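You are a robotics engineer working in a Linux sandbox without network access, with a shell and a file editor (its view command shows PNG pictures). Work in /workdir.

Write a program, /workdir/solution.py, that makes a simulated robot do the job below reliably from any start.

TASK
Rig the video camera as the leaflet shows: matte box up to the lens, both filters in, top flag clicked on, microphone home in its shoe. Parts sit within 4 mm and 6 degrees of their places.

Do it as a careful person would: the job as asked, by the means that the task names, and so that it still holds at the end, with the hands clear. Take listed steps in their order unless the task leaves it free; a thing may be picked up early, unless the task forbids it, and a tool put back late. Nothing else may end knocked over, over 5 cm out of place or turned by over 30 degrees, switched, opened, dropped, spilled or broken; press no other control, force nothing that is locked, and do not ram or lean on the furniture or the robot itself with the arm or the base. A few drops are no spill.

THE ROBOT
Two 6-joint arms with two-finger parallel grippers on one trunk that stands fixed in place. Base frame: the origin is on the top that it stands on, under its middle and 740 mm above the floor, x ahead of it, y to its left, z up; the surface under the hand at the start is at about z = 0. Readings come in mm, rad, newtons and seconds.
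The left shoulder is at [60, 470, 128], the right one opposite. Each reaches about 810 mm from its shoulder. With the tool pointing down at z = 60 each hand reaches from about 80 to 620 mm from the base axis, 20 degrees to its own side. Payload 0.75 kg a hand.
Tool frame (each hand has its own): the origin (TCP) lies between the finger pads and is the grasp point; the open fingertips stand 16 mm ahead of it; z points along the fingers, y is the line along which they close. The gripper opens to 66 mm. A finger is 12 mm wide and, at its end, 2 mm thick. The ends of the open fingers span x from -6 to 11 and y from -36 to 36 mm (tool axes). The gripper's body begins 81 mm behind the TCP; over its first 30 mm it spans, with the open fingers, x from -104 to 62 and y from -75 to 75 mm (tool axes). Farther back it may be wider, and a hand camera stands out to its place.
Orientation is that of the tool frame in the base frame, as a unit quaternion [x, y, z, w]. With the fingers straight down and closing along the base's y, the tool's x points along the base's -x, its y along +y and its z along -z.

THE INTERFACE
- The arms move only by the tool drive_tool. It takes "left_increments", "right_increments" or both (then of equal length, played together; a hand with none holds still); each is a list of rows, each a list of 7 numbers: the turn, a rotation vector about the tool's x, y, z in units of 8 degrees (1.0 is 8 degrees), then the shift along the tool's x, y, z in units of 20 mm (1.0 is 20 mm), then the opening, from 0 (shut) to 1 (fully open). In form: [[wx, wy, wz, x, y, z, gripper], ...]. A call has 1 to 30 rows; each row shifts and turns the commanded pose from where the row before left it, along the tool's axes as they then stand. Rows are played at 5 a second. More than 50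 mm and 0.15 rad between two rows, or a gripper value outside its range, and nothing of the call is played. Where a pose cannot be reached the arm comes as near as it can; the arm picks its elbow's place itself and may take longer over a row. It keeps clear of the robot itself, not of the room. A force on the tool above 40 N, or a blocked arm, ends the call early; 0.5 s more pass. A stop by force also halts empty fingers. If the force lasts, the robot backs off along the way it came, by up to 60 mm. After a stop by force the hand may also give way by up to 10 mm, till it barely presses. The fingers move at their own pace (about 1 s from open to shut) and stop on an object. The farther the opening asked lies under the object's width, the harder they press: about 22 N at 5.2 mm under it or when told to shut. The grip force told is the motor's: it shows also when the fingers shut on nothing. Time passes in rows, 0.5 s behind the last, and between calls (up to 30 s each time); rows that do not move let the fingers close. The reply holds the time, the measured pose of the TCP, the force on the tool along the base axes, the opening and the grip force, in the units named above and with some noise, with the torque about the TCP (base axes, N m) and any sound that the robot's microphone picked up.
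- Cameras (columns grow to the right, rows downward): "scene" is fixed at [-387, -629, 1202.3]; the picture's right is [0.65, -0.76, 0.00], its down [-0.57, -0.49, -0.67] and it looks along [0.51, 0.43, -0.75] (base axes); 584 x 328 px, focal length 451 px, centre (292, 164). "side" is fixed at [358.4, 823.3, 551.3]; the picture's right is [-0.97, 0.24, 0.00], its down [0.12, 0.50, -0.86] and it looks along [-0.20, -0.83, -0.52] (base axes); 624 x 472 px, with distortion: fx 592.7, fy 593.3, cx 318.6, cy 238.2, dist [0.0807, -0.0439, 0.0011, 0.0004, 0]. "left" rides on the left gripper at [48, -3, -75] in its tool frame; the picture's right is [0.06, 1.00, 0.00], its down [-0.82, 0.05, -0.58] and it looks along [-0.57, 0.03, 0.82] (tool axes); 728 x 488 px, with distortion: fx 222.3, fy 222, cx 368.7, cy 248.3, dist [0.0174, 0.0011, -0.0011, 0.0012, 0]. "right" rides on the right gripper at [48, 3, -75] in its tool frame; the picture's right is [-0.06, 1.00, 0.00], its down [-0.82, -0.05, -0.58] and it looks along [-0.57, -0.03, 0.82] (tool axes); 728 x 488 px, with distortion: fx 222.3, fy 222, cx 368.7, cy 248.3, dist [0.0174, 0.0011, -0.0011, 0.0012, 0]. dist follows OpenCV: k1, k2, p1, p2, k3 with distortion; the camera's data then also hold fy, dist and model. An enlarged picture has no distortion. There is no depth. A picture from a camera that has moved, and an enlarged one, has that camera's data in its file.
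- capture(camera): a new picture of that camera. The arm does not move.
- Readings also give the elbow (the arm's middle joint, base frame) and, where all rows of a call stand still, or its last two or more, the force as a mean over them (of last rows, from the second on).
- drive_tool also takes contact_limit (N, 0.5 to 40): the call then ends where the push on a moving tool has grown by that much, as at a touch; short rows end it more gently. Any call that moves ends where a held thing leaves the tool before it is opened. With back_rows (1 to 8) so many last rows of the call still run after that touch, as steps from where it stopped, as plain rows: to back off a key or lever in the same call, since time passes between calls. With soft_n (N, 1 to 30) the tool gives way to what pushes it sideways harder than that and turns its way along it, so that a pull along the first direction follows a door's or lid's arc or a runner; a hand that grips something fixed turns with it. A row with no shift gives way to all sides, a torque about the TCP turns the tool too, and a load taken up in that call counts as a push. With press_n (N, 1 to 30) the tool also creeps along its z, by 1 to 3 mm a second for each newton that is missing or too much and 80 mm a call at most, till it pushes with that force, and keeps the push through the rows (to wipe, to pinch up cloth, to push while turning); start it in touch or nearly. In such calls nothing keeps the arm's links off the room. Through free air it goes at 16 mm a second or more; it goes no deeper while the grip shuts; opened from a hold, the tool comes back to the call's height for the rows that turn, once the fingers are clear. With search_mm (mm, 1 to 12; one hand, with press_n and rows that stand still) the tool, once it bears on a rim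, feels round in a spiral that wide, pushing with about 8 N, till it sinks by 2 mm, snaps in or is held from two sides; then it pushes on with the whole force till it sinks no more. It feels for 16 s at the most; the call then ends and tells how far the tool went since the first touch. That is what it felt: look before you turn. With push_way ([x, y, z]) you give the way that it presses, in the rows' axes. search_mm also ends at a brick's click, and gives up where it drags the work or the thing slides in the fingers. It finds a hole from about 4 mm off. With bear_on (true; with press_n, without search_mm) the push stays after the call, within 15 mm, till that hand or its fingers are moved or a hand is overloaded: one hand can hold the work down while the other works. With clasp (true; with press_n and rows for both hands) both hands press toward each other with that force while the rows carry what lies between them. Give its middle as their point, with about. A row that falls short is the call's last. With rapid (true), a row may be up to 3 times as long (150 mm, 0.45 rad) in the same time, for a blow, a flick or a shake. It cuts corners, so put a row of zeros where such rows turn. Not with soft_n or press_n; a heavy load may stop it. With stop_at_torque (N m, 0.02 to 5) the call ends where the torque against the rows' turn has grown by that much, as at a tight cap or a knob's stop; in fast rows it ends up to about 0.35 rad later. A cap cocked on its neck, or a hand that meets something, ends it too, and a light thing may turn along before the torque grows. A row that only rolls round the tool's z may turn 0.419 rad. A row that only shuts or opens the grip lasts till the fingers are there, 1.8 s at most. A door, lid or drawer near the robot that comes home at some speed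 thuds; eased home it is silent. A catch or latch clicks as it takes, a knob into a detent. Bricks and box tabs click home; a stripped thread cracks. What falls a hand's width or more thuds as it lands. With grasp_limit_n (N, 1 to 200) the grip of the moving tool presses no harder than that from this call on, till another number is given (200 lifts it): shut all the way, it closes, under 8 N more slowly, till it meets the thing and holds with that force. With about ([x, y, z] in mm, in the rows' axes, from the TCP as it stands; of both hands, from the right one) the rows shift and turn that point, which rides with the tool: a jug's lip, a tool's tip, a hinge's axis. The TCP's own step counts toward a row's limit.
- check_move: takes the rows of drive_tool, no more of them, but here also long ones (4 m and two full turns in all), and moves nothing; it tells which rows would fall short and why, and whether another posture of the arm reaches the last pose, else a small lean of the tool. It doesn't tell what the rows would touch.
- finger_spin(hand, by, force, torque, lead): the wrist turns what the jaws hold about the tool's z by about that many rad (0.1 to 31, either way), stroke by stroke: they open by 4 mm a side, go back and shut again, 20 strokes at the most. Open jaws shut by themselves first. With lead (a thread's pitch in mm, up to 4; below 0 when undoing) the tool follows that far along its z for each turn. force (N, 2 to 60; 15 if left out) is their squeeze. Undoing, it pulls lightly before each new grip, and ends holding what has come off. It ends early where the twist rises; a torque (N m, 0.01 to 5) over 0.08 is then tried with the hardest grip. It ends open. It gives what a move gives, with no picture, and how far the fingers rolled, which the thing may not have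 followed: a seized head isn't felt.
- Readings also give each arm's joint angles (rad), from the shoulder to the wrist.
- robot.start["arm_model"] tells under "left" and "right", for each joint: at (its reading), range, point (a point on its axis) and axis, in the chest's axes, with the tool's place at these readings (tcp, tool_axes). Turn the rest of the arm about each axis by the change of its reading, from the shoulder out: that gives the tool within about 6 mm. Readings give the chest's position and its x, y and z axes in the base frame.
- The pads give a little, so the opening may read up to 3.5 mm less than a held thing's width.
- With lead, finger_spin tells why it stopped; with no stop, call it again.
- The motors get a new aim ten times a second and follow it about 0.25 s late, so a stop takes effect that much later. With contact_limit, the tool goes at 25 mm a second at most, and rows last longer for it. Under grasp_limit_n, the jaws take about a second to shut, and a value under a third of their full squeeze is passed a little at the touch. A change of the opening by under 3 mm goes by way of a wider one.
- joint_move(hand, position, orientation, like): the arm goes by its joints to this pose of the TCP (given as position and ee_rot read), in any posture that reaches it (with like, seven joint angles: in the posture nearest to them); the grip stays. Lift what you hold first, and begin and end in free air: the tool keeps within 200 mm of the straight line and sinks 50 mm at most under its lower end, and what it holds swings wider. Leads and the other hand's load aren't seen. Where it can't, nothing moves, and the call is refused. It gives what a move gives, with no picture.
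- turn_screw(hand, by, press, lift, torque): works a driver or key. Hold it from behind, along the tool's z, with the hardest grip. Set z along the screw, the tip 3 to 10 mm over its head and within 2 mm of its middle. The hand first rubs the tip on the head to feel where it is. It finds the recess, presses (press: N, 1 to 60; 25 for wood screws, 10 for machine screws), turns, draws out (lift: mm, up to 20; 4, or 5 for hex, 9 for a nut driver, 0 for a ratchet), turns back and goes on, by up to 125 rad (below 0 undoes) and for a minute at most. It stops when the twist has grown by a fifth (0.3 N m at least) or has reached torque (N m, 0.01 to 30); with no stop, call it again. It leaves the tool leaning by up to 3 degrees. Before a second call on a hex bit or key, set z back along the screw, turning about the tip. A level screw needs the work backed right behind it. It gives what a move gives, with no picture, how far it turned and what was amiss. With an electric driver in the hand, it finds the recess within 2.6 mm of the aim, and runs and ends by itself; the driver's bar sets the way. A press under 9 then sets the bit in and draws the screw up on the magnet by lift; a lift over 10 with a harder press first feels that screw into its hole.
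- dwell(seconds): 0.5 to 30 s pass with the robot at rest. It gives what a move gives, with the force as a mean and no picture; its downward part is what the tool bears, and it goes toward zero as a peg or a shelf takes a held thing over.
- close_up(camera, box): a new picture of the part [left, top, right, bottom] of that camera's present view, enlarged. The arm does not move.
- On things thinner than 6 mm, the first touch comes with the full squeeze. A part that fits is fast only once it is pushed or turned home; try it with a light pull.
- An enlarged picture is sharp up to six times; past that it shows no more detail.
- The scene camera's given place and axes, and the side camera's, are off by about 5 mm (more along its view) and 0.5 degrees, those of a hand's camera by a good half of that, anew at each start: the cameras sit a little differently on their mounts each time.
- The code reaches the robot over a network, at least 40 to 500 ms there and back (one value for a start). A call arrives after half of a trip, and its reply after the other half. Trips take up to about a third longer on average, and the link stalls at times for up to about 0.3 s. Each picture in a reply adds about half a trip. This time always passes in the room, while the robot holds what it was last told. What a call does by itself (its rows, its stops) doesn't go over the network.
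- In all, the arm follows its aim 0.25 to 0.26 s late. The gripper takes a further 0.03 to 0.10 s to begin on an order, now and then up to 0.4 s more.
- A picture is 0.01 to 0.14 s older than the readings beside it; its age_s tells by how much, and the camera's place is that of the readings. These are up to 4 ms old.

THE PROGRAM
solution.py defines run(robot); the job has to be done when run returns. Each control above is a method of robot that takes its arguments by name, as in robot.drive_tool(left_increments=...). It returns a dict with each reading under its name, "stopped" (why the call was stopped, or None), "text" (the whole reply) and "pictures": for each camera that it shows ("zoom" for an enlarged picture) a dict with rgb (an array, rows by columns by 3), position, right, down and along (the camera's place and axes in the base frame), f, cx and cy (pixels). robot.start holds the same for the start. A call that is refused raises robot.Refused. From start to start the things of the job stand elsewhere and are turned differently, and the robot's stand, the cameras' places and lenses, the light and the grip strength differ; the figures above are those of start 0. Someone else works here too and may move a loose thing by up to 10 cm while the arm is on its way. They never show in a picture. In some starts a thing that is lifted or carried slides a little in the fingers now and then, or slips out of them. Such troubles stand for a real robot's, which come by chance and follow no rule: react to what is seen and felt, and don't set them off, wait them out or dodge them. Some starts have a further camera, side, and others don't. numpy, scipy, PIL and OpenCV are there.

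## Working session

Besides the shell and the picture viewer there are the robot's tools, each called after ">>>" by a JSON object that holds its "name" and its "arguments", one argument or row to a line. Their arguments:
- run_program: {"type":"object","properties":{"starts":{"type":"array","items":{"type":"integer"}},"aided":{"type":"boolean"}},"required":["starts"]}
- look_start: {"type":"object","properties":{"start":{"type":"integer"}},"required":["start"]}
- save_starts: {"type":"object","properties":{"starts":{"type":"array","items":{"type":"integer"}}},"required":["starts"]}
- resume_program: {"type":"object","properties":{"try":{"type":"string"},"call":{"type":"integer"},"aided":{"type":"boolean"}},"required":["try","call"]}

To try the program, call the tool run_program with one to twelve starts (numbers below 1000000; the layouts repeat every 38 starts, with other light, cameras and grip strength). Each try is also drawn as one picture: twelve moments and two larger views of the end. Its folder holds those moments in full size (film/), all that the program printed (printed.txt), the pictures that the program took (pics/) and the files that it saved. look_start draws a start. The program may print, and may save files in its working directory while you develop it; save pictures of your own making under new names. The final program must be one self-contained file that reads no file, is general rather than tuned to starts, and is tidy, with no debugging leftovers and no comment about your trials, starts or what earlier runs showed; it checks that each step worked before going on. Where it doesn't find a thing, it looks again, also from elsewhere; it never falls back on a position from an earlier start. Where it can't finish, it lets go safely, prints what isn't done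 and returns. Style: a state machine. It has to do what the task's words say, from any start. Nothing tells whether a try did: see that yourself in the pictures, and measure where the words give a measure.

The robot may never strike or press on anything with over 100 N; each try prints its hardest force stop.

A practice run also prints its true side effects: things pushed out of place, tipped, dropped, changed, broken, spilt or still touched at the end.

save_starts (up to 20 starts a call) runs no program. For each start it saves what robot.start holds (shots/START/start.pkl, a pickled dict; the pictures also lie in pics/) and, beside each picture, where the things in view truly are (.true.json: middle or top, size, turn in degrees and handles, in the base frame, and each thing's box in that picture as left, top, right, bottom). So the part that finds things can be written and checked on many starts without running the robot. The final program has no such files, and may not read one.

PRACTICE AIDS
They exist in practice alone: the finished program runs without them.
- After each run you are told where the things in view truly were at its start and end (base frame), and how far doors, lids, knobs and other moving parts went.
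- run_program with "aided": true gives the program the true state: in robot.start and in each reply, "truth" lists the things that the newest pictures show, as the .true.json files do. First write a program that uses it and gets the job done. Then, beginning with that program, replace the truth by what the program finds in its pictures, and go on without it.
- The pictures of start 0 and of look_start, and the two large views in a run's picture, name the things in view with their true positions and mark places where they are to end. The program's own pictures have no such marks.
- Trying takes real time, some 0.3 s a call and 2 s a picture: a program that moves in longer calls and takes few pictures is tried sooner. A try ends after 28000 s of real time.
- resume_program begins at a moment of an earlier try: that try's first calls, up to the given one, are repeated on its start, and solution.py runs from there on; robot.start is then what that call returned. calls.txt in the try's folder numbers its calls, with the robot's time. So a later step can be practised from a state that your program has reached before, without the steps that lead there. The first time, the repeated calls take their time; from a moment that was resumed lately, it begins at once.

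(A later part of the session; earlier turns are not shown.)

View /workdir/view/scenes0.png

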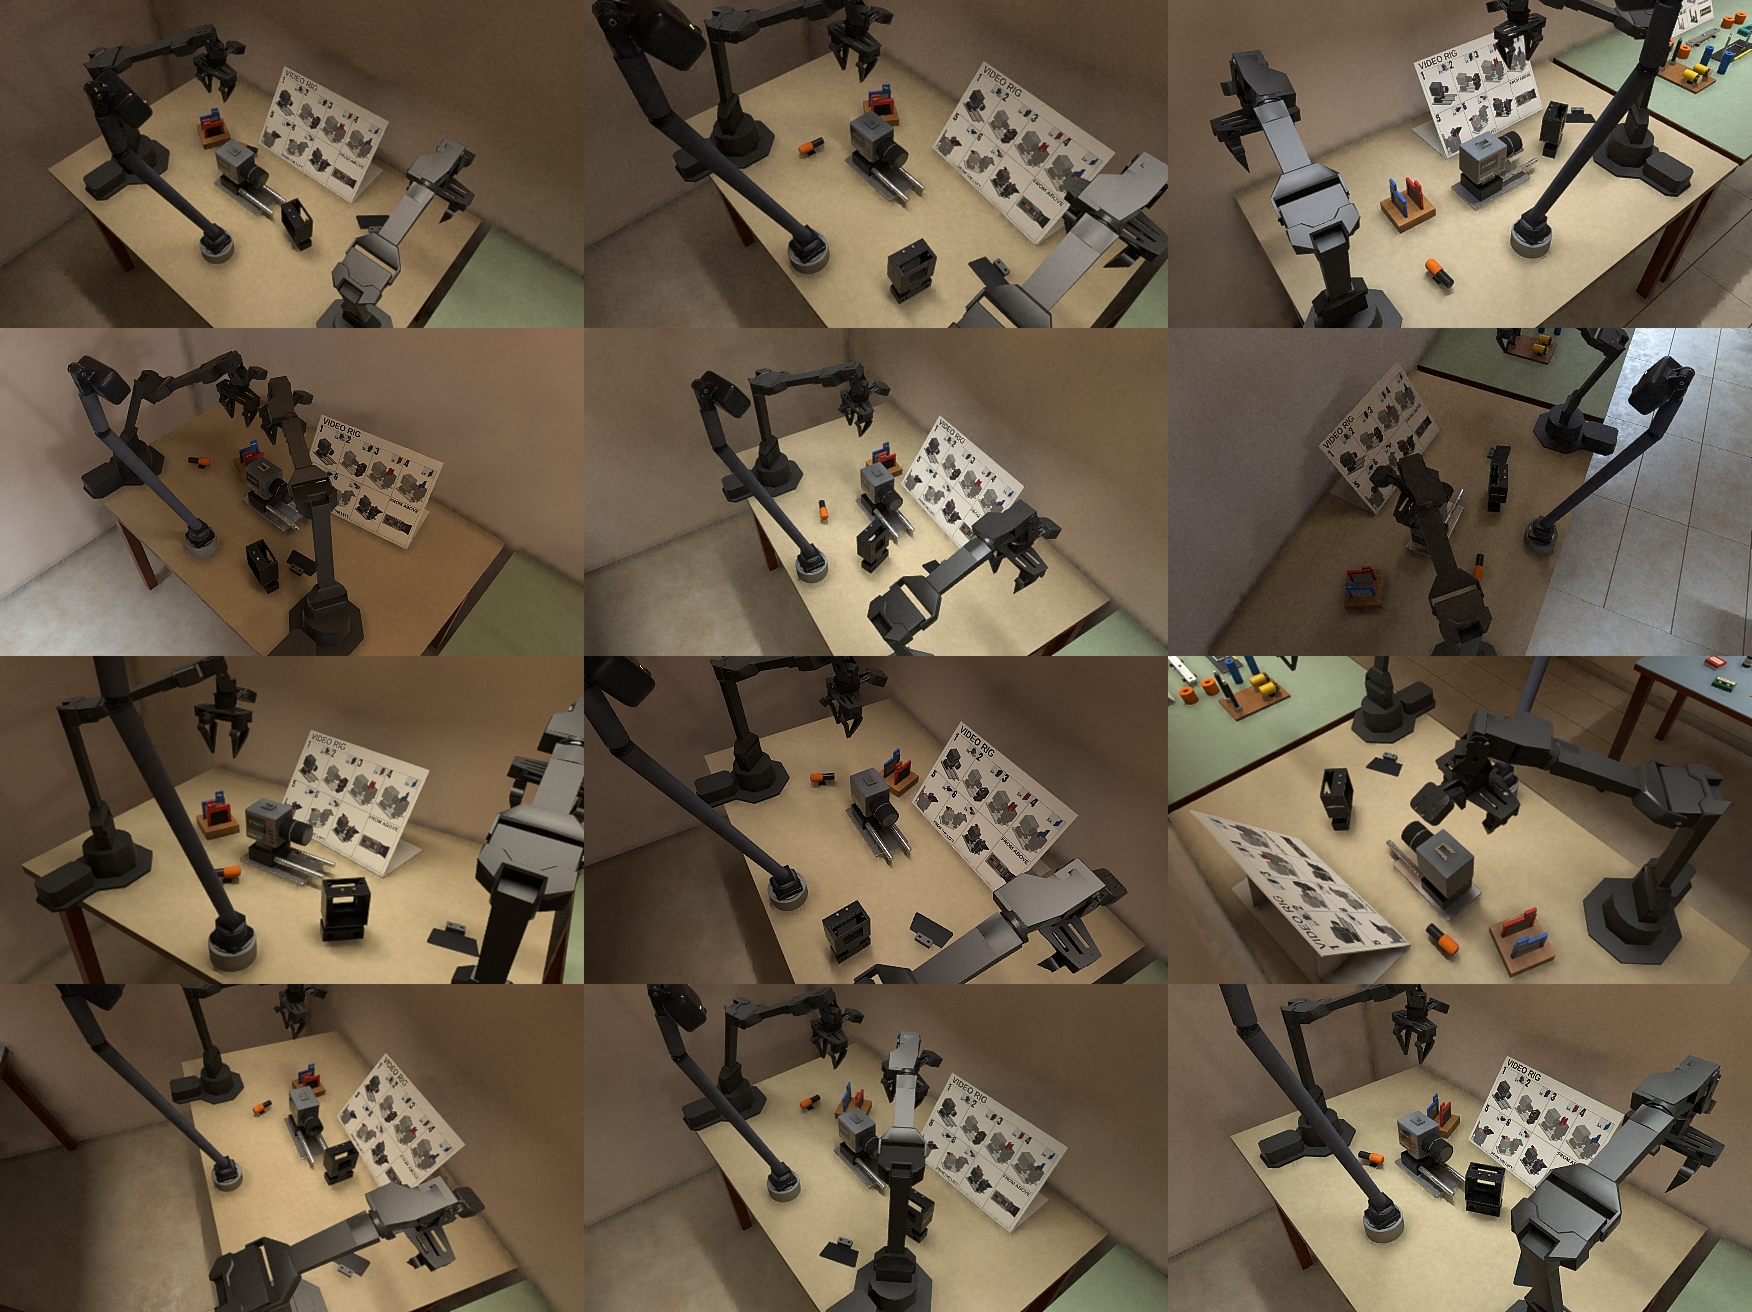

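```bash
cd /workdir && cat > tools/table.py <<'E'
import json,pickle,glob
for s in range(40):
    th={}
    for c in ['scene','left','right','side']:
        try:
            for t in json.load(open(f'shots/{s}/pics/000_{c}.true.json'))['things']: th[t['name']]=t
        except Exception as e: print(s,c,'none')
    o=f'{s:2d}'
    for n in ['video camera','matte box','top flag','filter stand','orange microphone','leaflet']:
        t=th.get(n)
        o+=' | '+(f"{t['centre'][0]:.0f},{t['centre'][1]:.0f},{t['yaw']:.0f}" if t else '-')
    o+=' '+str([n for n in th if n not in ['video camera','matte box','top flag','filter stand','orange microphone','leaflet','red filter','blue filter']])
    print(o)
E
python3 tools/table.py
cat > solution.py <<'E'
import numpy as np
from PIL import Image
def run(robot):
    tr=robot.start['truth']
    print(str(tr)[:600])
    def cu(cam,box,name):
        r=robot.close_up(camera=cam,box=[int(b) for b in box])
        p=r['pictures']['zoom']
        print(name,p['rgb'].shape,p['f'],p['cx'],p['cy'],p['along'],r.get('t'))
        Image.fromarray(p['rgb']).save(name+'.png')
    cu('scene',[280,70,430,220],'leaf')
    cu('scene',[290,70,370,150],'leaf1')
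    cu('scene',[350,85,430,165],'leaf2')
    cu('scene',[280,120,360,200],'leaf3')
    cu('scene',[330,140,410,220],'leaf4')
    cu('scene',[235,135,345,235],'cam')
    cu('scene',[305,215,385,295],'box')
    cu('scene',[420,255,485,305],'flag')
    cu('scene',[190,125,250,185],'filt')
    cu('scene',[205,195,250,235],'mic')
E
```

```text
 0 | 218,70,-90 | 185,-155,160 | 386,-307,42 | 322,366,-118 | 342,211,107 | 498,4,-90 []
 1 | 318,70,-90 | 135,-220,80 | 312,-334,170 | 481,277,-122 | 212,292,174 | - []
 2 | 218,-80,-90 | 232,-311,30 | 286,-511,142 | 273,189,-92 | 49,246,4 | 481,-229,-89 []
 3 | 268,-80,-90 | 43,-241,163 | 161,-286,8 | 351,134,-110 | 226,289,-54 | 492,-269,-80 []
 4 | 318,70,-90 | 186,-66,110 | 348,-214,-174 | 444,288,-92 | 135,194,-108 | 552,-25,-90 []
 5 | 318,70,-90 | 179,-85,-160 | 239,-266,-174 | 421,367,-63 | 137,178,105 | - []
 6 | 318,70,-90 | 170,-171,-141 | 297,-382,-170 | 368,365,-121 | 177,172,-49 | 555,16,-104 []
 7 | 318,70,-90 | 80,-204,94 | 270,-274,28 | 478,236,-72 | 254,349,158 | - []
 8 | 318,70,-90 | 372,-221,141 | 171,-308,27 | 289,340,-111 | 412,223,95 | 579,-22,-85 []
 9 | 318,70,-90 | 358,-106,94 | 268,-393,42 | 415,325,-84 | 197,266,-160 | - []
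10 | 268,-80,-90 | 227,-352,13 | 19,-290,-147 | 383,167,-54 | 270,287,-177 | 530,-322,-87 []
11 | 218,70,-90 | 233,-127,-147 | 190,-335,120 | 395,256,-66 | 111,239,-63 | 495,-86,-94 []
12 | 268,-80,-90 | 66,-213,151 | 237,-319,100 | 274,206,-75 | 123,119,128 | 536,-272,-91 []
13 | 318,70,-90 | 309,-237,134 | 420,-386,-91 | 462,337,-57 | 192,148,-135 | 561,22,-96 []
14 | 268,20,-90 | 297,-215,114 | 86,-157,-76 | 358,227,-87 | 132,203,27 | 509,-142,-82 []
15 | 218,-30,-90 | 142,-244,-100 | 237,-364,178 | 362,249,-120 | 43,214,-152 | 410,-135,-94 []
16 | 118,70,-90 | 64,-135,157 | 164,-140,-1 | 258,324,-67 | 133,335,-80 | - []
17 | 218,-30,-90 | 185,-275,82 | 37,-152,-162 | 398,126,-101 | 270,209,123 | 424,-271,-80 []
18 | 118,-30,-90 | 7,-261,32 | 165,-271,-80 | 265,131,-127 | 132,251,-120 | 381,-209,-89 []
19 | 318,-30,-90 | 368,-227,-23 | 335,-458,92 | 505,214,-105 | 105,313,-135 | 564,-240,-100 []
20 | 268,-80,-90 | 246,-329,95 | 312,-517,64 | 315,199,-112 | 446,-6,-69 | 504,-341,-86 []
21 | 268,20,-90 | 397,55,165 | 199,-368,130 | 430,203,-79 | 291,408,-176 | - []
22 | 318,70,-90 | 148,16,158 | 215,-284,115 | 466,288,-63 | 304,343,-84 | 511,-161,-91 []
23 | 318,70,-90 | 209,-60,5 | 209,-329,87 | 409,355,-86 | 207,235,-105 | - []
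24 | 318,70,-90 | 371,-160,62 | 135,-320,-179 | 521,312,-105 | 473,166,35 | - []
25 | 318,70,-90 | 178,-156,-15 | 325,-289,-135 | 503,290,-94 | 163,233,21 | 550,-33,-82 []
26 | 318,70,-90 | 419,-146,-97 | 202,-364,-92 | 276,344,-81 | 534,412,-166 | - []
27 | 318,-30,-90 | 306,-266,-72 | 74,-255,177 | 334,186,-68 | 464,103,-149 | 600,-169,-90 []
28 | 318,-30,-90 | 269,-226,172 | 218,-432,-151 | 372,188,-108 | 229,371,147 | 511,-189,-93 []
29 | 318,70,-90 | 185,-374,66 | 330,-179,83 | 295,362,-68 | 487,221,4 | 526,-241,-89 []
30 | 218,-30,-90 | 336,-70,-32 | 263,-352,-132 | 400,161,-111 | 193,181,45 | 504,-217,-89 []
31 | 318,70,-90 | 320,-158,173 | 122,-325,-155 | 490,267,-81 | 246,381,-89 | - []
32 | 268,-30,-90 | 240,-225,118 | 321,-344,-109 | 455,113,-129 | 128,136,-125 | 535,-268,-98 []
33 | 318,70,-90 | 145,-162,-142 | 136,-325,112 | 506,318,-105 | 305,261,-157 | 523,2,-89 []
34 | 268,20,-90 | 324,-214,-82 | 256,-371,-130 | 263,320,-120 | 411,201,37 | 538,-137,-93 []
35 | 268,20,-90 | 259,-223,135 | 113,-118,-109 | 461,262,-103 | 109,140,60 | 502,-114,-84 []
36 | 268,20,-90 | 301,-241,-7 | 203,-375,-58 | 357,319,-128 | 164,261,-49 | 532,-174,-85 []
37 | 318,70,-90 | 110,-141,-166 | 257,-354,67 | 381,375,-119 | 166,169,50 | 504,12,-94 []
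38 | 218,70,-90 | 185,-155,160 | 386,-307,42 | 322,366,-118 | 342,211,107 | 498,4,-90 []
39 | 318,70,-90 | 135,-220,80 | 312,-334,170 | 481,277,-122 | 212,292,174 | - []
```

>>> {"name": "run_program", "arguments": {
  "starts": [6],
  "aided": true
}}

```text
start 6: the program ran to its end; ended at 4 s after 10 calls; force stops 0; side effects: none; picture: runs/004_start6/film.png
truly, at the start (base frame, mm): matte box middle [170.0, -171.0, 75.0], turned -141.0 degrees; red filter middle [356.0, 344.0, 61.0], turned -121.0 degrees; blue filter middle [381.0, 386.0, 61.0], turned -121.0 degrees; orange microphone middle [177.0, 172.0, 22.0], turned -49.0 degrees; top flag middle [297.0, -382.0, 8.0], turned -170.0 degrees; video camera middle [318.0, 70.0, 88.0], turned -90.0 degrees; filter stand middle [368.0, 365.0, 15.0], turned -121.0 degrees; leaflet middle [555.0, 16.0, 133.0], turned -104.0 degrees
truly, at the end (base frame, mm): matte box middle [170.0, -171.0, 75.0], turned -141.0 degrees; red filter middle [356.0, 344.0, 61.0], turned -121.0 degrees; blue filter middle [381.0, 386.0, 61.0], turned -121.0 degrees; orange microphone middle [177.0, 172.0, 22.0], turned -49.0 degrees; top flag middle [297.0, -382.0, 8.0], turned -170.0 degrees; video camera middle [318.0, 70.0, 88.0], turned -90.0 degrees; filter stand middle [368.0, 365.0, 15.0], turned -121.0 degrees; leaflet middle [555.0, 16.0, 133.0], turned -104.0 degrees
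[{'name': 'matte box', 'centre': [170.0, -171.0, 75.0], 'size': [56.0, 92.0, 150.0], 'yaw': -141.0, 'tilt': 0, 'foot_top_z': [0.0, 150.0]}, {'name': 'red filter', 'centre': [356.0, 344.0, 61.0], 'size': [8.0, 74.0, 106.0], 'yaw': -121.0, 'tilt': 0, 'foot_top_z': [8.0, 114.0]}, {'name': 'blue filter', 'centre': [381.0, 386.0, 61.0], 'size': [8.0, 74.0, 106.0], 'yaw': -121.0, 'tilt': 0, 'foot_top_z': [8.0, 114.0]}, {'name': 'orange microphone', 'centre': [177.0, 172.0, 22.0], 'size': [82.0, 28.0, 44.0], 'yaw': -49.0, 'tilt': 0, 'foot_top_z': [0.0, 44.0]}, {'name': 'top flag', 'centre': [297.0, -
leaf (328, 584, 3) 957.6 154.2 205.5 [ 0.716   0.4733 -0.5131] None
leaf1 (328, 584, 3) 1795.5 136.2 385.4 [ 0.716   0.4733 -0.5131] None
leaf2 (328, 584, 3) 1795.5 -109.8 323.9 [ 0.716   0.4733 -0.5131] None
leaf3 (328, 584, 3) 1795.5 177.2 180.4 [ 0.716   0.4733 -0.5131] None
leaf4 (328, 584, 3) 1795.5 -27.8 98.4 [ 0.716   0.4733 -0.5131] None
cam (328, 584, 3) 1436.4 298.6 95.1 [ 0.716   0.4733 -0.5131] None
box (328, 584, 3) 1795.5 74.7 -209.1 [ 0.716   0.4733 -0.5131] None
flag (328, 584, 3) 2872.8 -760.9 -597.0 [ 0.716   0.4733 -0.5131] None
filt (328, 584, 3) 2394.0 685.6 213.2 [ 0.716   0.4733 -0.5131] None
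mic (328, 584, 3) 3591.0 820.9 -254.2 [ 0.716   0.4733 -0.5131] None
```

```bash
cd /workdir && ls runs/004_start6 runs/004_start6/pics && cat runs/004_start6/calls.txt && cat > tools/mont.py <<'E'
import sys
from PIL import Image, ImageDraw
import numpy as np
def mont(files,out,cols=3,scale=1.0,gamma=1.0,label=True):
    ims=[(Image.open(f).convert('RGB') if isinstance(f,str) else Image.fromarray(f)) for f in files]
    w=max(i.width for i in ims);h=max(i.height for i in ims)
    w2,h2=int(w*scale),int(h*scale)
    rows=(len(ims)+cols-1)//cols
    W=Image.new('RGB',(w2*cols,h2*rows))
    for k,i in enumerate(ims):
        if gamma!=1: i=Image.fromarray((255*(np.asarray(i)/255.)**gamma).astype('uint8'))
        i=i.resize((int(i.width*scale),int(i.height*scale)),Image.LANCZOS)
        if label: ImageDraw.Draw(i).text((3,3),files[k].split('/')[-1] if isinstance(files[k],str) else str(k),fill=(255,255,0))
        W.paste(i,(w2*(k%cols),h2*(k//cols)))
    W.save(out)
if __name__=='__main__':
    out,cols,scale,gamma=sys.argv[1],int(sys.argv[2]),float(sys.argv[3]),float(sys.argv[4])
    mont(sys.argv[5:],out,cols,scale,gamma)
E
cd runs/004_start6 && python3 ../../tools/mont.py ../../view/a.png 2 1.4 0.7 leaf.png leaf1.png leaf2.png leaf3.png leaf4.png cam.png;  python3 ../../tools/mont.py ../../view/b.png 2 1.4 0.6 box.png flag.png filt.png mic.png
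```

```text
runs/004_start6:
box.png
calls.txt
cam.png
film
film.png
filt.png
flag.png
leaf.png
leaf1.png
leaf2.png
leaf3.png
leaf4.png
mic.png
pics
printed.txt
solution.py

runs/004_start6/pics:
000_left.json
000_left.png
000_right.json
000_right.png
000_scene.json
000_scene.png
000_side.json
000_side.png
001_zoom.json
001_zoom.png
002_zoom.json
002_zoom.png
003_zoom.json
003_zoom.png
004_zoom.json
004_zoom.png
005_zoom.json
005_zoom.png
006_zoom.json
006_zoom.png
007_zoom.json
007_zoom.png
008_zoom.json
008_zoom.png
009_zoom.json
009_zoom.png
010_zoom.json
010_zoom.png
1 0.2 s close_up
2 0.6 s close_up
3 1.1 s close_up
4 1.5 s close_up
5 1.9 s close_up
6 2.4 s close_up
7 2.8 s close_up
8 3.3 s close_up
9 3.8 s close_up
10 4.2 s close_up
```

View /workdir/view/a.png

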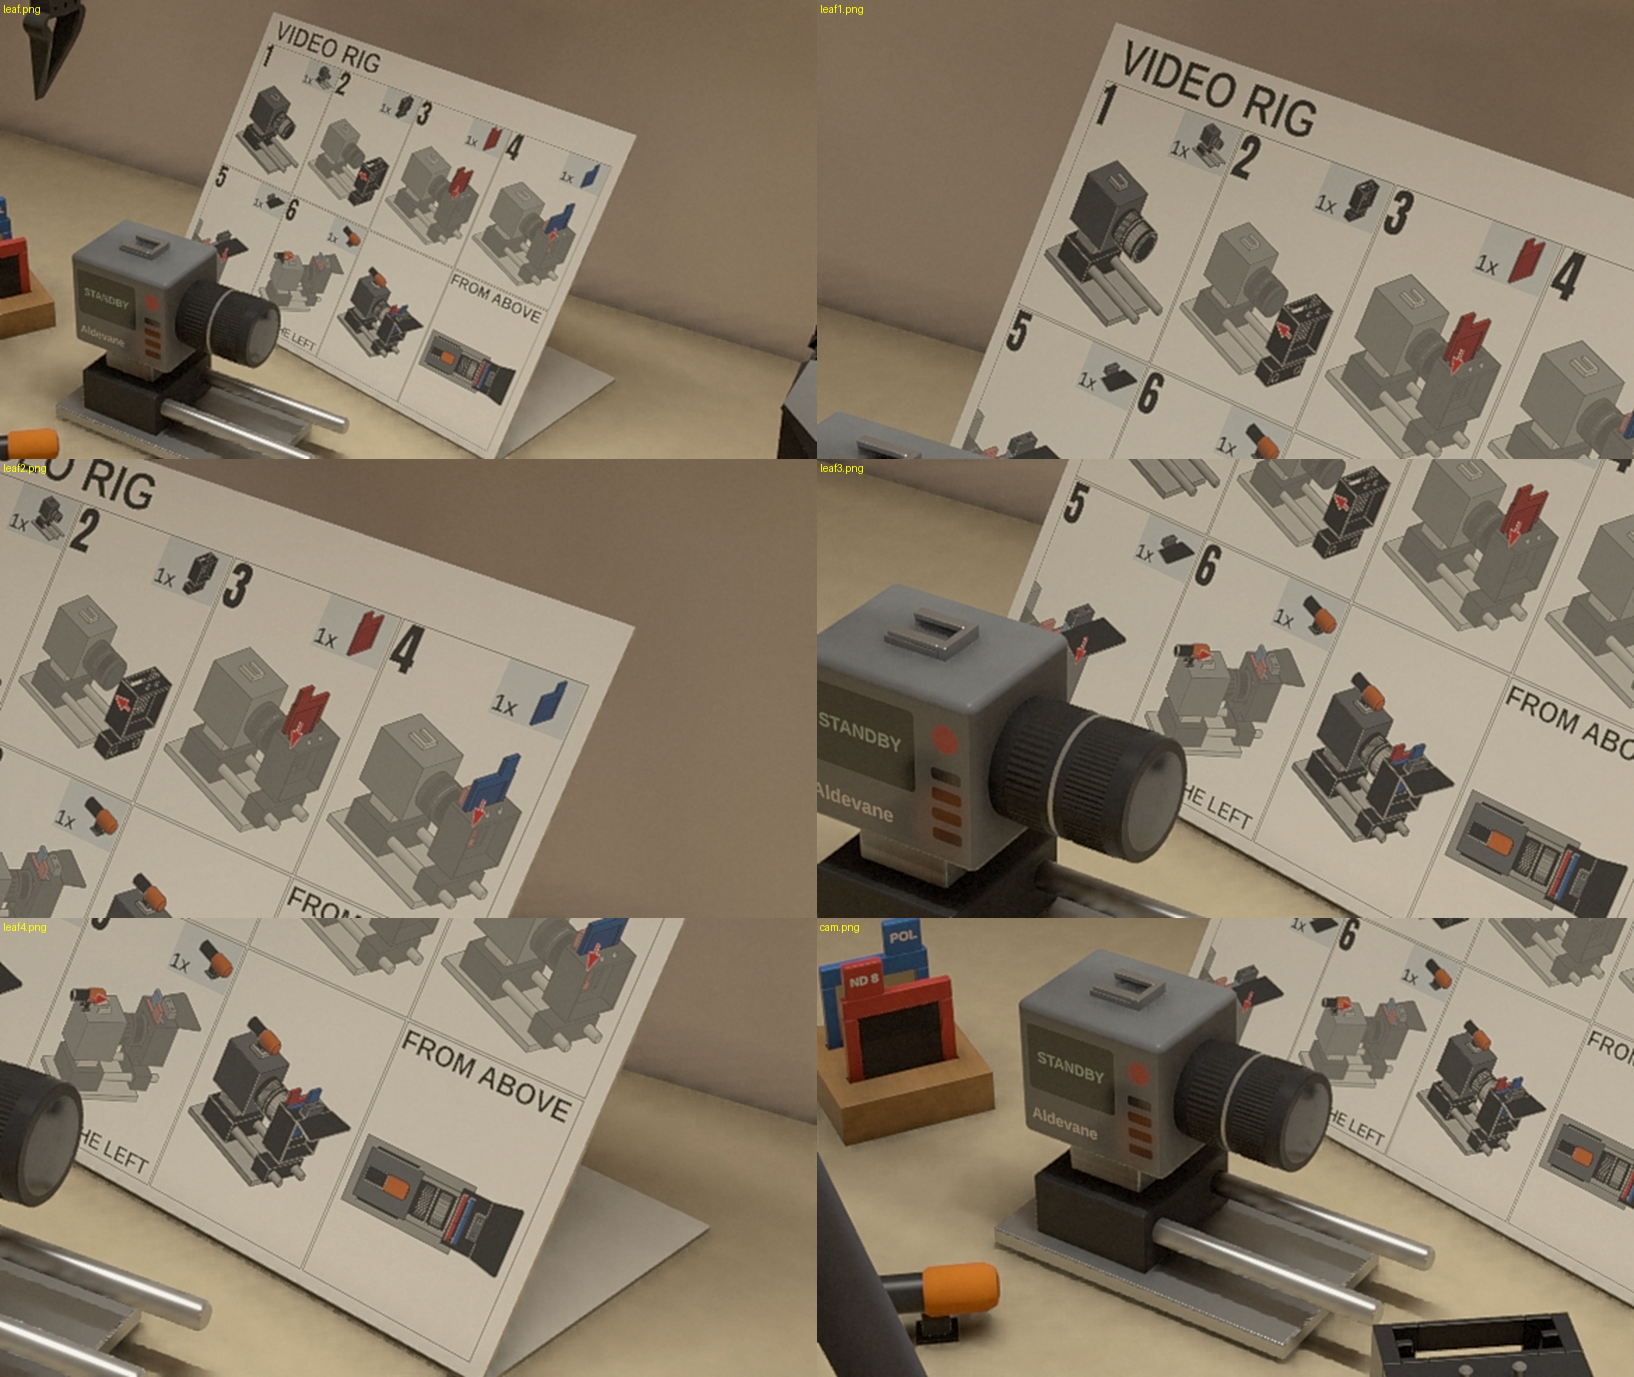

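View /workdir/view/b.png

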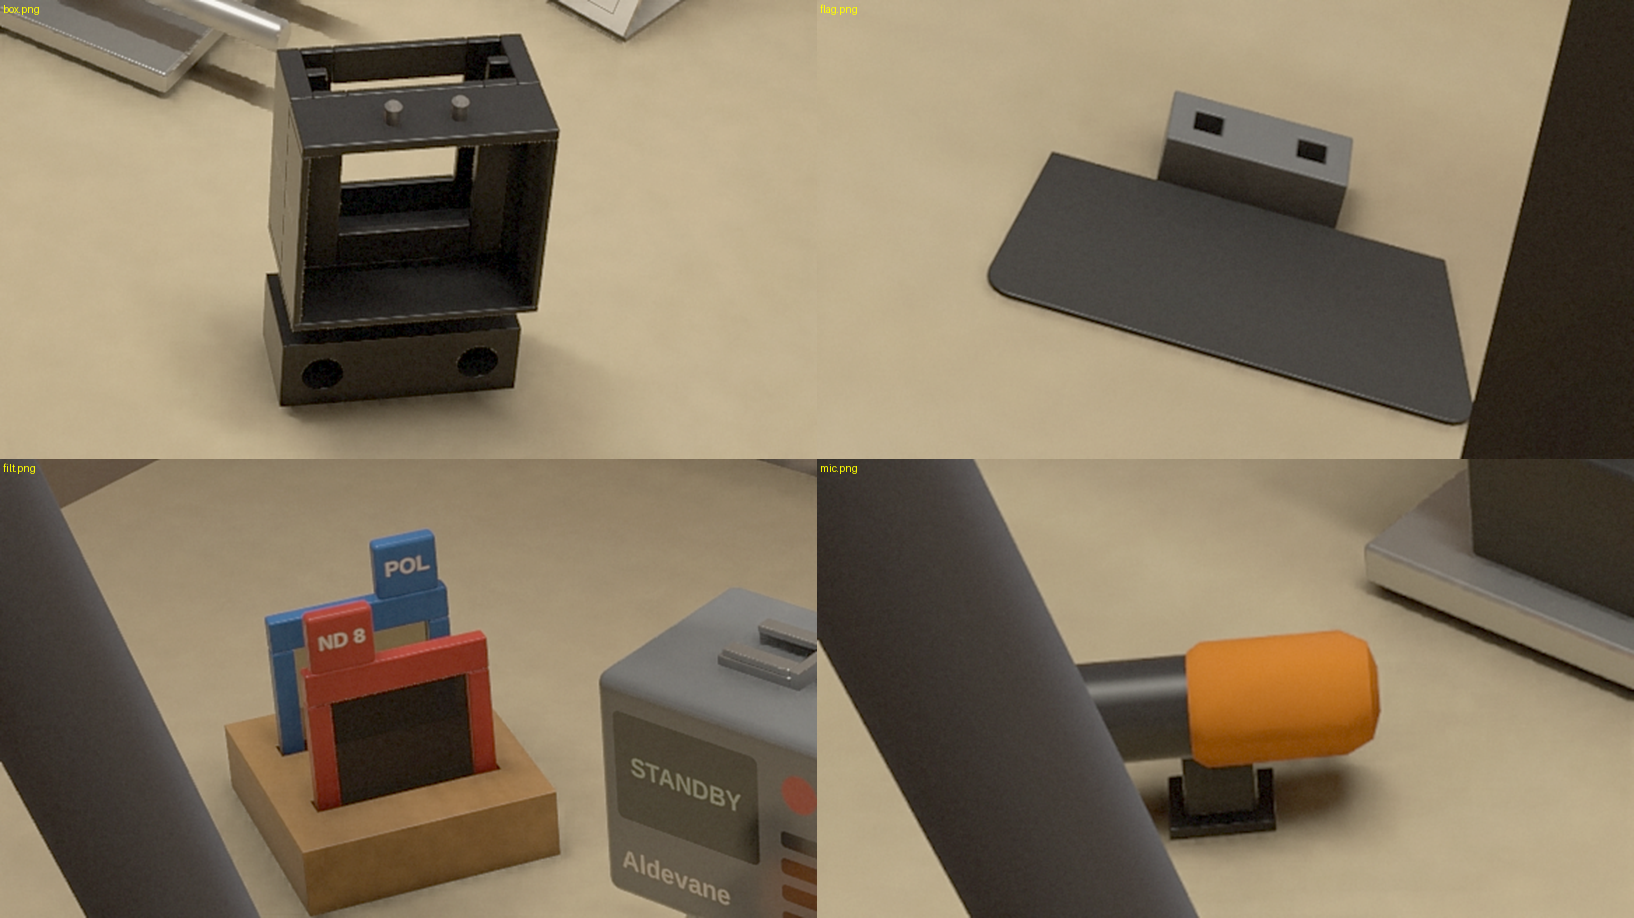

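View /workdir/runs/004_start6/film.png

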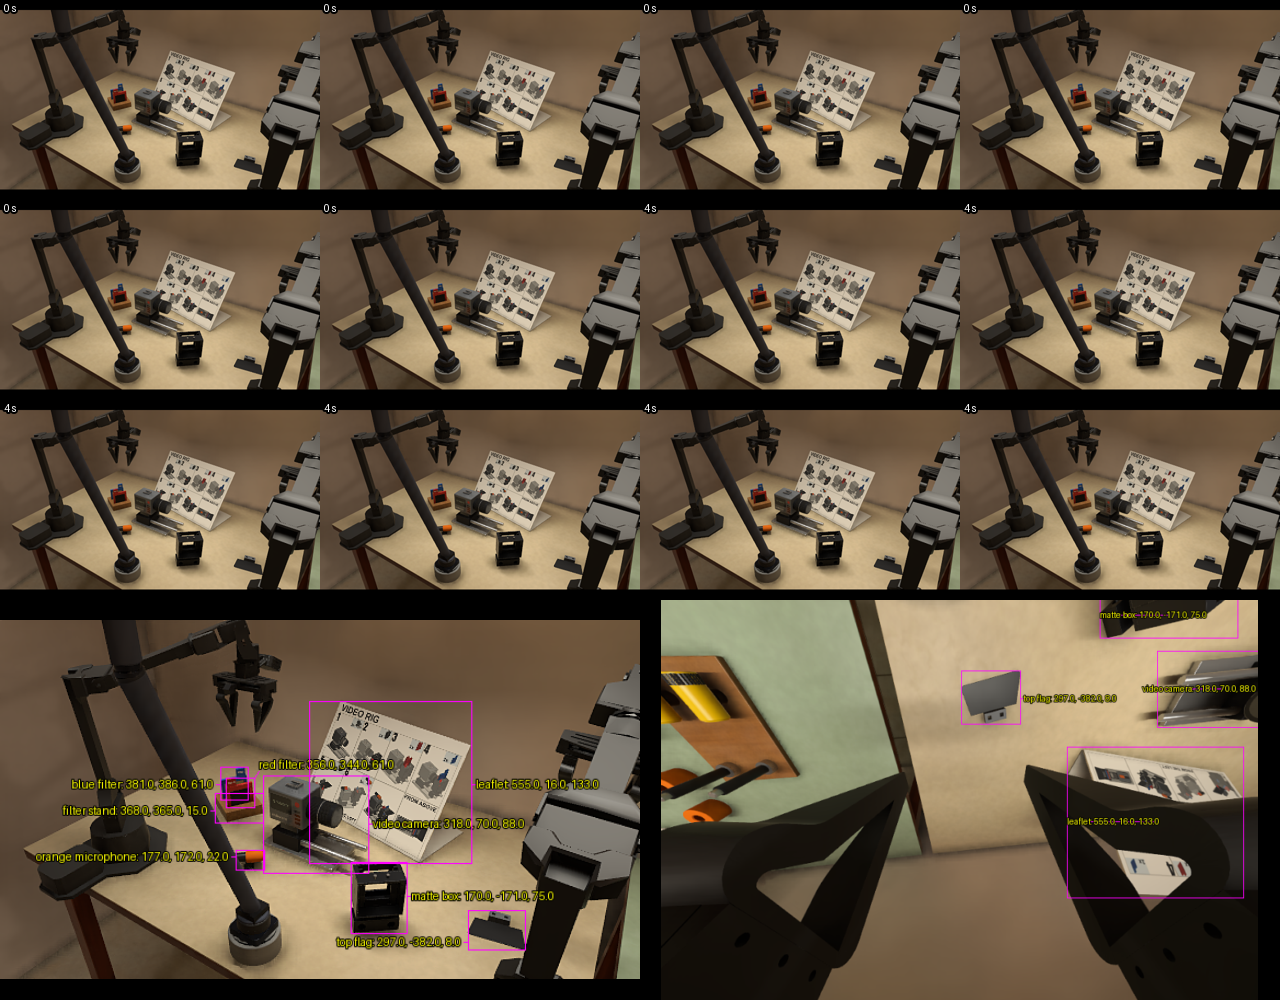

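```bash
cd /workdir && ls -la runs/004_start6/film; cat runs/004_start6/pics/007_zoom.json; python3 -c "
import pickle,numpy as np
np.set_printoptions(suppress=True,precision=3,linewidth=200)
for s in range(0,40,3):
    st=pickle.load(open(f'shots/{s}/start.pkl','rb'));P=st['pictures']
    print(s,P['scene']['position'],P['scene']['f'],'dist' in P['scene'],P['side']['position'],P['side']['f'],P['side']['rgb'].shape,P['left']['f'],P['left']['cx'],P['right']['f'],P['right']['cx'],P['right']['dist'][:2])
"; which gcc g++ cc; pip list 2>/dev/null | head -40
```

```text
total 3032
drwxr-xr-x 2 agent agent   4096 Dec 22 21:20 .
drwxr-xr-x 4 agent agent   4096 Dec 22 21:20 ..
-rw-r--r-- 1 agent agent 254973 Jan  1  1970 00_0s.png
-rw-r--r-- 1 agent agent 254973 Jan  1  1970 01_0s.png
-rw-r--r-- 1 agent agent 254973 Jan  1  1970 02_0s.png
-rw-r--r-- 1 agent agent 254973 Jan  1  1970 03_0s.png
-rw-r--r-- 1 agent agent 254973 Jan  1  1970 04_0s.png
-rw-r--r-- 1 agent agent 254973 Jan  1  1970 05_0s.png
-rw-r--r-- 1 agent agent 254769 Jan  1  1970 06_4s.png
-rw-r--r-- 1 agent agent 254769 Jan  1  1970 07_4s.png
-rw-r--r-- 1 agent agent 254769 Jan  1  1970 08_4s.png
-rw-r--r-- 1 agent agent 254769 Jan  1  1970 09_4s.png
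-rw-r--r-- 1 agent agent 254769 Jan  1  1970 10_4s.png
-rw-r--r-- 1 agent agent 254769 Jan  1  1970 11_4s.png
{"position": [-477.6, -453.7, 713.6], "right": [0.5514, -0.8342, 0.0], "down": [-0.4281, -0.283, -0.8583], "along": [0.716, 0.4733, -0.5131], "f": 1795.5, "cx": 74.7, "cy": -209.1, "age_s": 0.124}0 [-387.  -629.  1202.3] 450.6 False [358.4 823.3 551.3] 592.7 (472, 624, 3) 222.3 368.7 222.3 368.7 [0.017 0.001]
3 [-422.9 -804.  1186.8] 450.6 False [-386.   739.3  518.7] 629.6 (472, 624, 3) 222.3 368.7 222.3 368.7 [0.017 0.001]
6 [-477.6 -453.7  713.6] 437.9 False [337.3 853.4 607.7] 506.5 (472, 624, 3) 222.3 368.7 222.3 368.7 [0.017 0.001]
9 [  20.2 -623.3  948.2] 321.9 False [ 477.1 -916.1  457.1] 459.9 (472, 624, 3) 222.3 368.7 222.3 368.7 [0.017 0.001]
12 [ -170.  -1027.2  1060. ] 450.6 False [-386.6  631.1  539.8] 629.6 (472, 624, 3) 222.3 368.7 222.3 368.7 [0.017 0.001]
15 [ -70.1  803.8 1124.5] 450.6 False [ -788.2 -1352.1   768. ] 629.6 (472, 624, 3) 222.3 368.7 222.3 368.7 [0.017 0.001]
18 [-593.4  549.  1156.4] 450.6 False [390.4 754.9 499.3] 532.3 (472, 624, 3) 222.3 368.7 222.3 368.7 [0.017 0.001]
21 [ -382.9 -1320.2  1104. ] 450.6 False [-301.9  643.9  596.2] 601.8 (472, 624, 3) 222.3 368.7 222.3 368.7 [0.017 0.001]
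24 [  19.6 -497.8  988.6] 311.7 False [  550.8 -1284.5   470.8] 629.6 (472, 624, 3) 222.3 368.7 222.3 368.7 [0.017 0.001]
27 [602.  592.5 698.4] 436.7 False [ -63.1 -126.5 1020.9] 617.2 (472, 624, 3) 222.3 368.7 222.3 368.7 [0.017 0.001]
30 [-357.4 -646.4 1158.1] 450.6 False [ -205.6 -1211.5   465.1] 629.6 (472, 624, 3) 222.3 368.7 222.3 368.7 [0.017 0.001]
33 [598.7 439.3 976.9] 315.9 False [-285.8  665.4  623.1] 494.9 (472, 624, 3) 222.3 368.7 222.3 368.7 [0.017 0.001]
36 [-325.3  478.3  774.6] 411.2 False [ -479.7 -1019.2   691.3] 629.6 (472, 624, 3) 222.3 368.7 222.3 368.7 [0.017 0.001]
39 [ -682.3 -1090.1  1245.6] 450.6 False [ -469.5 -1557.6   659.4] 629.6 (472, 624, 3) 222.3 368.7 222.3 368.7 [0.017 0.001]which: no gcc in (/usr/local/sbin:/usr/local/bin:/usr/sbin:/usr/bin:/sbin:/bin)
which: no g++ in (/usr/local/sbin:/usr/local/bin:/usr/sbin:/usr/bin:/sbin:/bin)
which: no cc in (/usr/local/sbin:/usr/local/bin:/usr/sbin:/usr/bin:/sbin:/bin)
```

```bash
cd /workdir && cat > solution.py <<'E'
import numpy as np, time
from scipy.spatial.transform import Rotation as Ro
def run(robot):
    np.set_printoptions(suppress=True,precision=2,linewidth=200)
    def show(tag,r):
        R=Ro.from_quat(r['right_ee_rot'])*Ro.from_quat([0,1,0,0]).inv()
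        print(tag,r['t'],r['right_position'],np.degrees(R.as_rotvec()),r['right_wrist_force'],r['right_finger_gap'],r['stopped'],list(r['pictures'].keys()))
    show('start',robot.start)
    def go(tag,rows,**k):
        t=time.time()
        r=robot.drive_tool(right_increments=rows,**k); show(tag+' %.1f'%(time.time()-t),r); return r
    r=go('zero',[[0,0,0,0,0,0,1]])
    print(r['text']);print(r.keys())
    go('zero',[[0,0,0,0,0,0,1]])
    go('down60',[[0,0,0,0,0,1,1]]*3)
    go('zero',[[0,0,0,0,0,0,1]])
    show('dwell',robot.dwell(seconds=3))
    go('y100',[[0,0,0,0,1,0,1]]*5)
    go('zero',[[0,0,0,0,0,0,1]])
    show('dwell',robot.dwell(seconds=3))
    for i in range(4): go('y+1',[[0,0,0,0,.05,0,1]])
    for i in range(6): go('y-1',[[0,0,0,0,-.05,0,1]])
    for i in range(6): go('up1',[[0,0,0,0,0,-.05,1]])
    for i in range(6): go('x1',[[0,0,0,.05,0,0,1]])
    t=time.time();r=robot.capture(camera='right');print(r['text'],r.keys(),time.time()-t)
    t=time.time();r=robot.close_up(camera='right',box=[200,100,500,300]);print(r['text'],r.keys(),time.time()-t,{k:(v.shape if k=='rgb' else v) for k,v in r['pictures']['zoom'].items()})
    r=robot.check_move(right_increments=[[0,0,0,-20,0,0,1]]);print(r)
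E
```

```text
(no output)
```

>>> {"name": "run_program", "arguments": {
  "starts": [6]
}}

```text
start 6: the program ran to its end; ended at 36 s after 33 calls; force stops 0; side effects: none; picture: runs/005_start6/film.png
truly, at the start (base frame, mm): matte box middle [170.0, -171.0, 75.0], turned -141.0 degrees; red filter middle [356.0, 344.0, 61.0], turned -121.0 degrees; blue filter middle [381.0, 386.0, 61.0], turned -121.0 degrees; orange microphone middle [177.0, 172.0, 22.0], turned -49.0 degrees; top flag middle [297.0, -382.0, 8.0], turned -170.0 degrees; video camera middle [318.0, 70.0, 88.0], turned -90.0 degrees; filter stand middle [368.0, 365.0, 15.0], turned -121.0 degrees; leaflet middle [555.0, 16.0, 133.0], turned -104.0 degrees
truly, at the end (base frame, mm): matte box middle [170.0, -171.0, 75.0], turned -141.0 degrees; red filter middle [356.0, 344.0, 61.0], turned -121.0 degrees; blue filter middle [381.0, 386.0, 61.0], turned -121.0 degrees; orange microphone middle [177.0, 172.0, 22.0], turned -49.0 degrees; top flag middle [297.0, -382.0, 8.0], turned -170.0 degrees; video camera middle [318.0, 70.0, 88.0], turned -90.0 degrees; filter stand middle [368.0, 365.0, 15.0], turned -121.0 degrees; leaflet middle [555.0, 16.0, 133.0], turned -104.0 degrees

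y+1 0.7 18.1 [297.9, -368.2, 262.3] [-0.69  1.15  0.  ] [-4.6, -3.5, -4.0] 66.0 None []
y-1 0.7 19.1 [298.0, -368.0, 262.4] [-0.69  1.15  0.  ] [-2.9, -1.7, -1.8] 66.0 None []
y-1 0.6 20.0 [298.0, -368.0, 262.5] [-0.69  1.15  0.  ] [-2.6, -1.7, -3.7] 66.0 None []
y-1 0.6 21.0 [298.0, -368.0, 262.6] [-0.69  1.15  0.  ] [-4.1, -0.4, -4.1] 66.0 None []
y-1 0.6 22.0 [298.3, -368.4, 262.7] [-0.69  1.03  0.23] [-0.8, 0.8, -1.1] 66.0 None []
y-1 0.7 22.9 [298.6, -368.7, 262.4] [-0.69  1.03  0.23] [-1.0, 0.8, -1.1] 66.0 None []
y-1 0.6 23.9 [299.2, -370.2, 262.7] [-0.69  1.03  0.23] [0.1, 2.1, 0.3] 66.0 None []
up1 0.7 24.8 [298.9, -370.4, 262.7] [-0.69  1.15  0.23] [0.7, 0.7, -1.2] 66.0 None []
up1 0.7 25.8 [298.4, -370.8, 262.7] [-0.8   1.26  0.23] [-3.5, -0.6, -4.0] 66.0 None []
up1 0.7 26.7 [297.9, -371.0, 263.1] [-0.8   1.38  0.23] [-2.9, -0.4, -4.7] 66.0 None []
up1 0.4 27.7 [298.0, -370.9, 264.0] [-0.8   1.26  0.23] [-3.3, -1.4, -5.3] 66.0 None []
up1 0.4 28.6 [298.2, -370.9, 265.6] [-0.69  1.26  0.23] [-3.8, -0.6, -5.3] 66.0 None []
up1 0.5 29.6 [298.1, -371.1, 267.1] [-0.69  1.26  0.23] [-5.1, -1.3, -4.7] 66.0 None []
x1 0.5 30.5 [298.1, -371.1, 267.3] [-0.69  1.26  0.23] [-0.3, 1.0, -1.2] 66.0 None []
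x1 0.5 31.5 [298.2, -371.1, 267.3] [-0.69  1.26  0.23] [1.4, 0.7, 0.5] 66.0 None []
x1 0.9 32.4 [298.1, -371.1, 267.5] [-0.69  1.15  0.23] [4.0, 2.0, 1.1] 66.0 None []
x1 0.9 33.4 [297.5, -371.3, 268.6] [-0.57  0.92  0.23] [5.5, 1.6, 2.1] 66.0 None []
x1 0.8 34.4 [297.2, -371.5, 269.0] [-0.57  0.92  0.23] [5.3, 2.3, 3.3] 66.0 None []
x1 0.7 35.3 [296.5, -371.5, 269.4] [-0.57  0.92  0.23] [6.6, 1.6, 3.3] 66.0 None []
taken dict_keys(['stopped', 'text', 'taken', 'pictures']) 1.1306161880493164
2.44 times; it has an f, cx and cy of its own dict_keys(['stopped', 'text', '2.44 times; it has an f, cx and cy of its own', 'pictures']) 0.9923698902130127 {'position': array([ 250.2, -368. ,  344.9]), 'right': array([ 0.06,  1.  , -0.01]), 'down': array([ 0.83, -0.04,  0.56]), 'along': array([ 0.56, -0.04, -0.83]), 'f': 542.7, 'cx': 409.4, 'cy': 358.8, 'age_s': 0.108, 'rgb': (485, 728, 3)}
{'stopped': None, 'text': 'right hand would fall short: row 1 (row 1: joint 5 at its end (1 is at the shoulder); short by 145.0 mm and 0.0 rad; no clear posture reaches the last pose from here)', 'right hand would fall short': 'row 1 (row 1: joint 5 at its end (1 is at the shoulder); short by 145.0 mm and 0.0 rad; no clear posture reaches the last pose from here)', 'pictures': {}}
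```

```bash
cd /workdir && head -42 runs/005_start6/printed.txt | cut -c1-400; cat runs/005_start6/pics/*right.json
```

```text
start 0.0 [300.5, -469.3, 324.1] [-0.11  0.92  0.23] [-0.3, -0.1, -1.2] 66.0 None ['scene', 'right', 'left', 'side']
zero 0.6 0.9 [300.4, -469.7, 324.1] [-0.34  1.03  0.11] [-2.2, -0.5, -1.9] 66.0 None []
t: 0.9
left_position: [274.8, 223.9, 322.0]
left_ee_rot: [0.001, 1.0, 0.007, -0.007]
left_wrist_force: [-1.4, -0.2, -1.2]
left_mean force: [-1.07, 0.41, -1.45]
left_wrist_torque: [-0.03, -0.12, 0.07]
left_finger_gap: 66.0
left_grip_force: 0.1
left_joint angles: [0.853, -0.051, 0.0, 1.312, 0.002, 1.899, 0.85]
left_elbow: [89.0, 436.0, 431.0]
right_position: [300.4, -469.7, 324.1]
right_ee_rot: [-0.001, 1.0, -0.003, -0.009]
right_wrist_force: [-2.2, -0.5, -1.9]
right_mean force: [-1.85, -0.38, -1.79]
right_wrist_torque: [0.05, -0.08, 0.1]
right_finger_gap: 66.0
right_grip_force: 0.0
right_joint angles: [0.005, -0.332, 0.0, 1.588, -0.005, 1.902, 0.0]
right_elbow: [18.1, -470.1, 431.1]
right joints allow a turn about the tool's z of: [2.967, -2.967]
chest position: [0.0, 0.2, 128.1]
chest axes: [[1.0, 0.0, 0.0], [0.0, 1.0, 0.0], [0.0, 0.0, 1.0]]
dict_keys(['stopped', 'text', 't', 'left_position', 'left_ee_rot', 'left_wrist_force', 'left_mean force', 'left_wrist_torque', 'left_finger_gap', 'left_grip_force', 'left_joint angles', 'left_elbow', 'right_position', 'right_ee_rot', 'right_wrist_force', 'right_mean force', 'right_wrist_torque', 'right_finger_gap', 'right_grip_force', 'right_joint angles', 'right_elbow', "right joints allow a turn
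zero 0.7 1.8 [300.4, -469.7, 324.2] [-0.34  1.03  0.11] [-1.9, 0.0, -1.5] 66.0 None []
down60 1.0 3.2 [301.4, -470.2, 265.0] [-0.34  1.15  0.11] [6.1, -0.1, 4.4] 66.0 None []
zero 0.7 4.1 [301.7, -470.1, 264.1] [-0.34  1.15  0.11] [5.3, -0.1, 5.1] 66.0 None []
dwell 7.9 [301.4, -470.0, 263.8] [-0.34  1.15  0.11] [5.6, -0.8, 4.1] 66.0 None []
y100 1.6 9.6 [297.3, -373.2, 261.5] [-0.8   1.26  0.23] [-5.1, -2.8, -4.9] 66.0 None []
zero 0.6 10.6 [297.5, -373.0, 261.7] [-0.8   1.26  0.11] [-4.9, -3.2, -4.5] 66.0 None []
dwell 14.3 [298.0, -372.6, 262.2] [-0.69  1.15  0.23] [-4.2, -2.9, -3.4] 66.0 None []
y+1 0.7 15.3 [298.2, -372.0, 262.0] [-0.69  1.15  0.11] [-4.6, -3.5, -3.8] 66.0 None []
y+1 0.5 16.2 [298.0, -370.4, 262.0] [-0.69  1.15  0.11] [-4.0, -2.8, -5.6] 66.0 None []
y+1 0.6 17.2 [298.2, -369.6, 262.4] [-0.69  1.15  0.11] [-4.9, -4.4, -4.8] 66.0 None []
y+1 0.7 18.1 [297.9, -368.2, 262.3] [-0.69  1.15  0.  ] [-4.6, -3.5, -4.0] 66.0 None []
y-1 0.7 19.1 [298.0, -368.0, 262.4] [-0.69  1.15  0.  ] [-2.9, -1.7, -1.8] 66.0 None []
y-1 0.6 20.0 [298.0, -368.0, 262.5] [-0.69  1.15  0.  ] [-2.6, -1.7, -3.7] 66.0 None []
y-1 0.6 21.0 [298.0, -368.0, 262.6] [-0.69  1.15  0.  ] [-4.1, -0.4, -4.1] 66.0 None []
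y-1 0.6 22.0 [298.3, -368.4, 262.7] [-0.69  1.03  0.23] [-0.8, 0.8, -1.1] 66.0 None []
y-1 0.7 22.9 [298.6, -368.7, 262.4] [-0.69  1.03  0.23] [-1.0, 0.8, -1.1] 66.0 None []
y-1 0.6 23.9 [299.2, -370.2, 262.7] [-0.69  1.03  0.23] [0.1, 2.1, 0.3] 66.0 None []
{"position": [254.1, -466.5, 399.9], "right": [0.0561, 0.9984, -0.0038], "down": [0.8264, -0.0443, 0.5613], "along": [0.5603, -0.0346, -0.8276], "f": 222.3, "cx": 368.7, "cy": 248.3, "fy": 222.0, "dist": [0.0174, 0.0011, -0.0011, 0.0012, 0], "model": "radial", "age_s": 0.102}{"position": [250.2, -368.0, 345.0], "right": [0.0561, 0.9983, -0.0115], "down": [0.8261, -0.0399, 0.5622], "along": [0.5607, -0.0411, -0.8269], "f": 222.3, "cx": 368.7, "cy": 248.3, "fy": 222.0, "dist": [0.0174, 0.0011, -0.0011, 0.0012, 0], "model": "radial", "age_s": 0.118}
```

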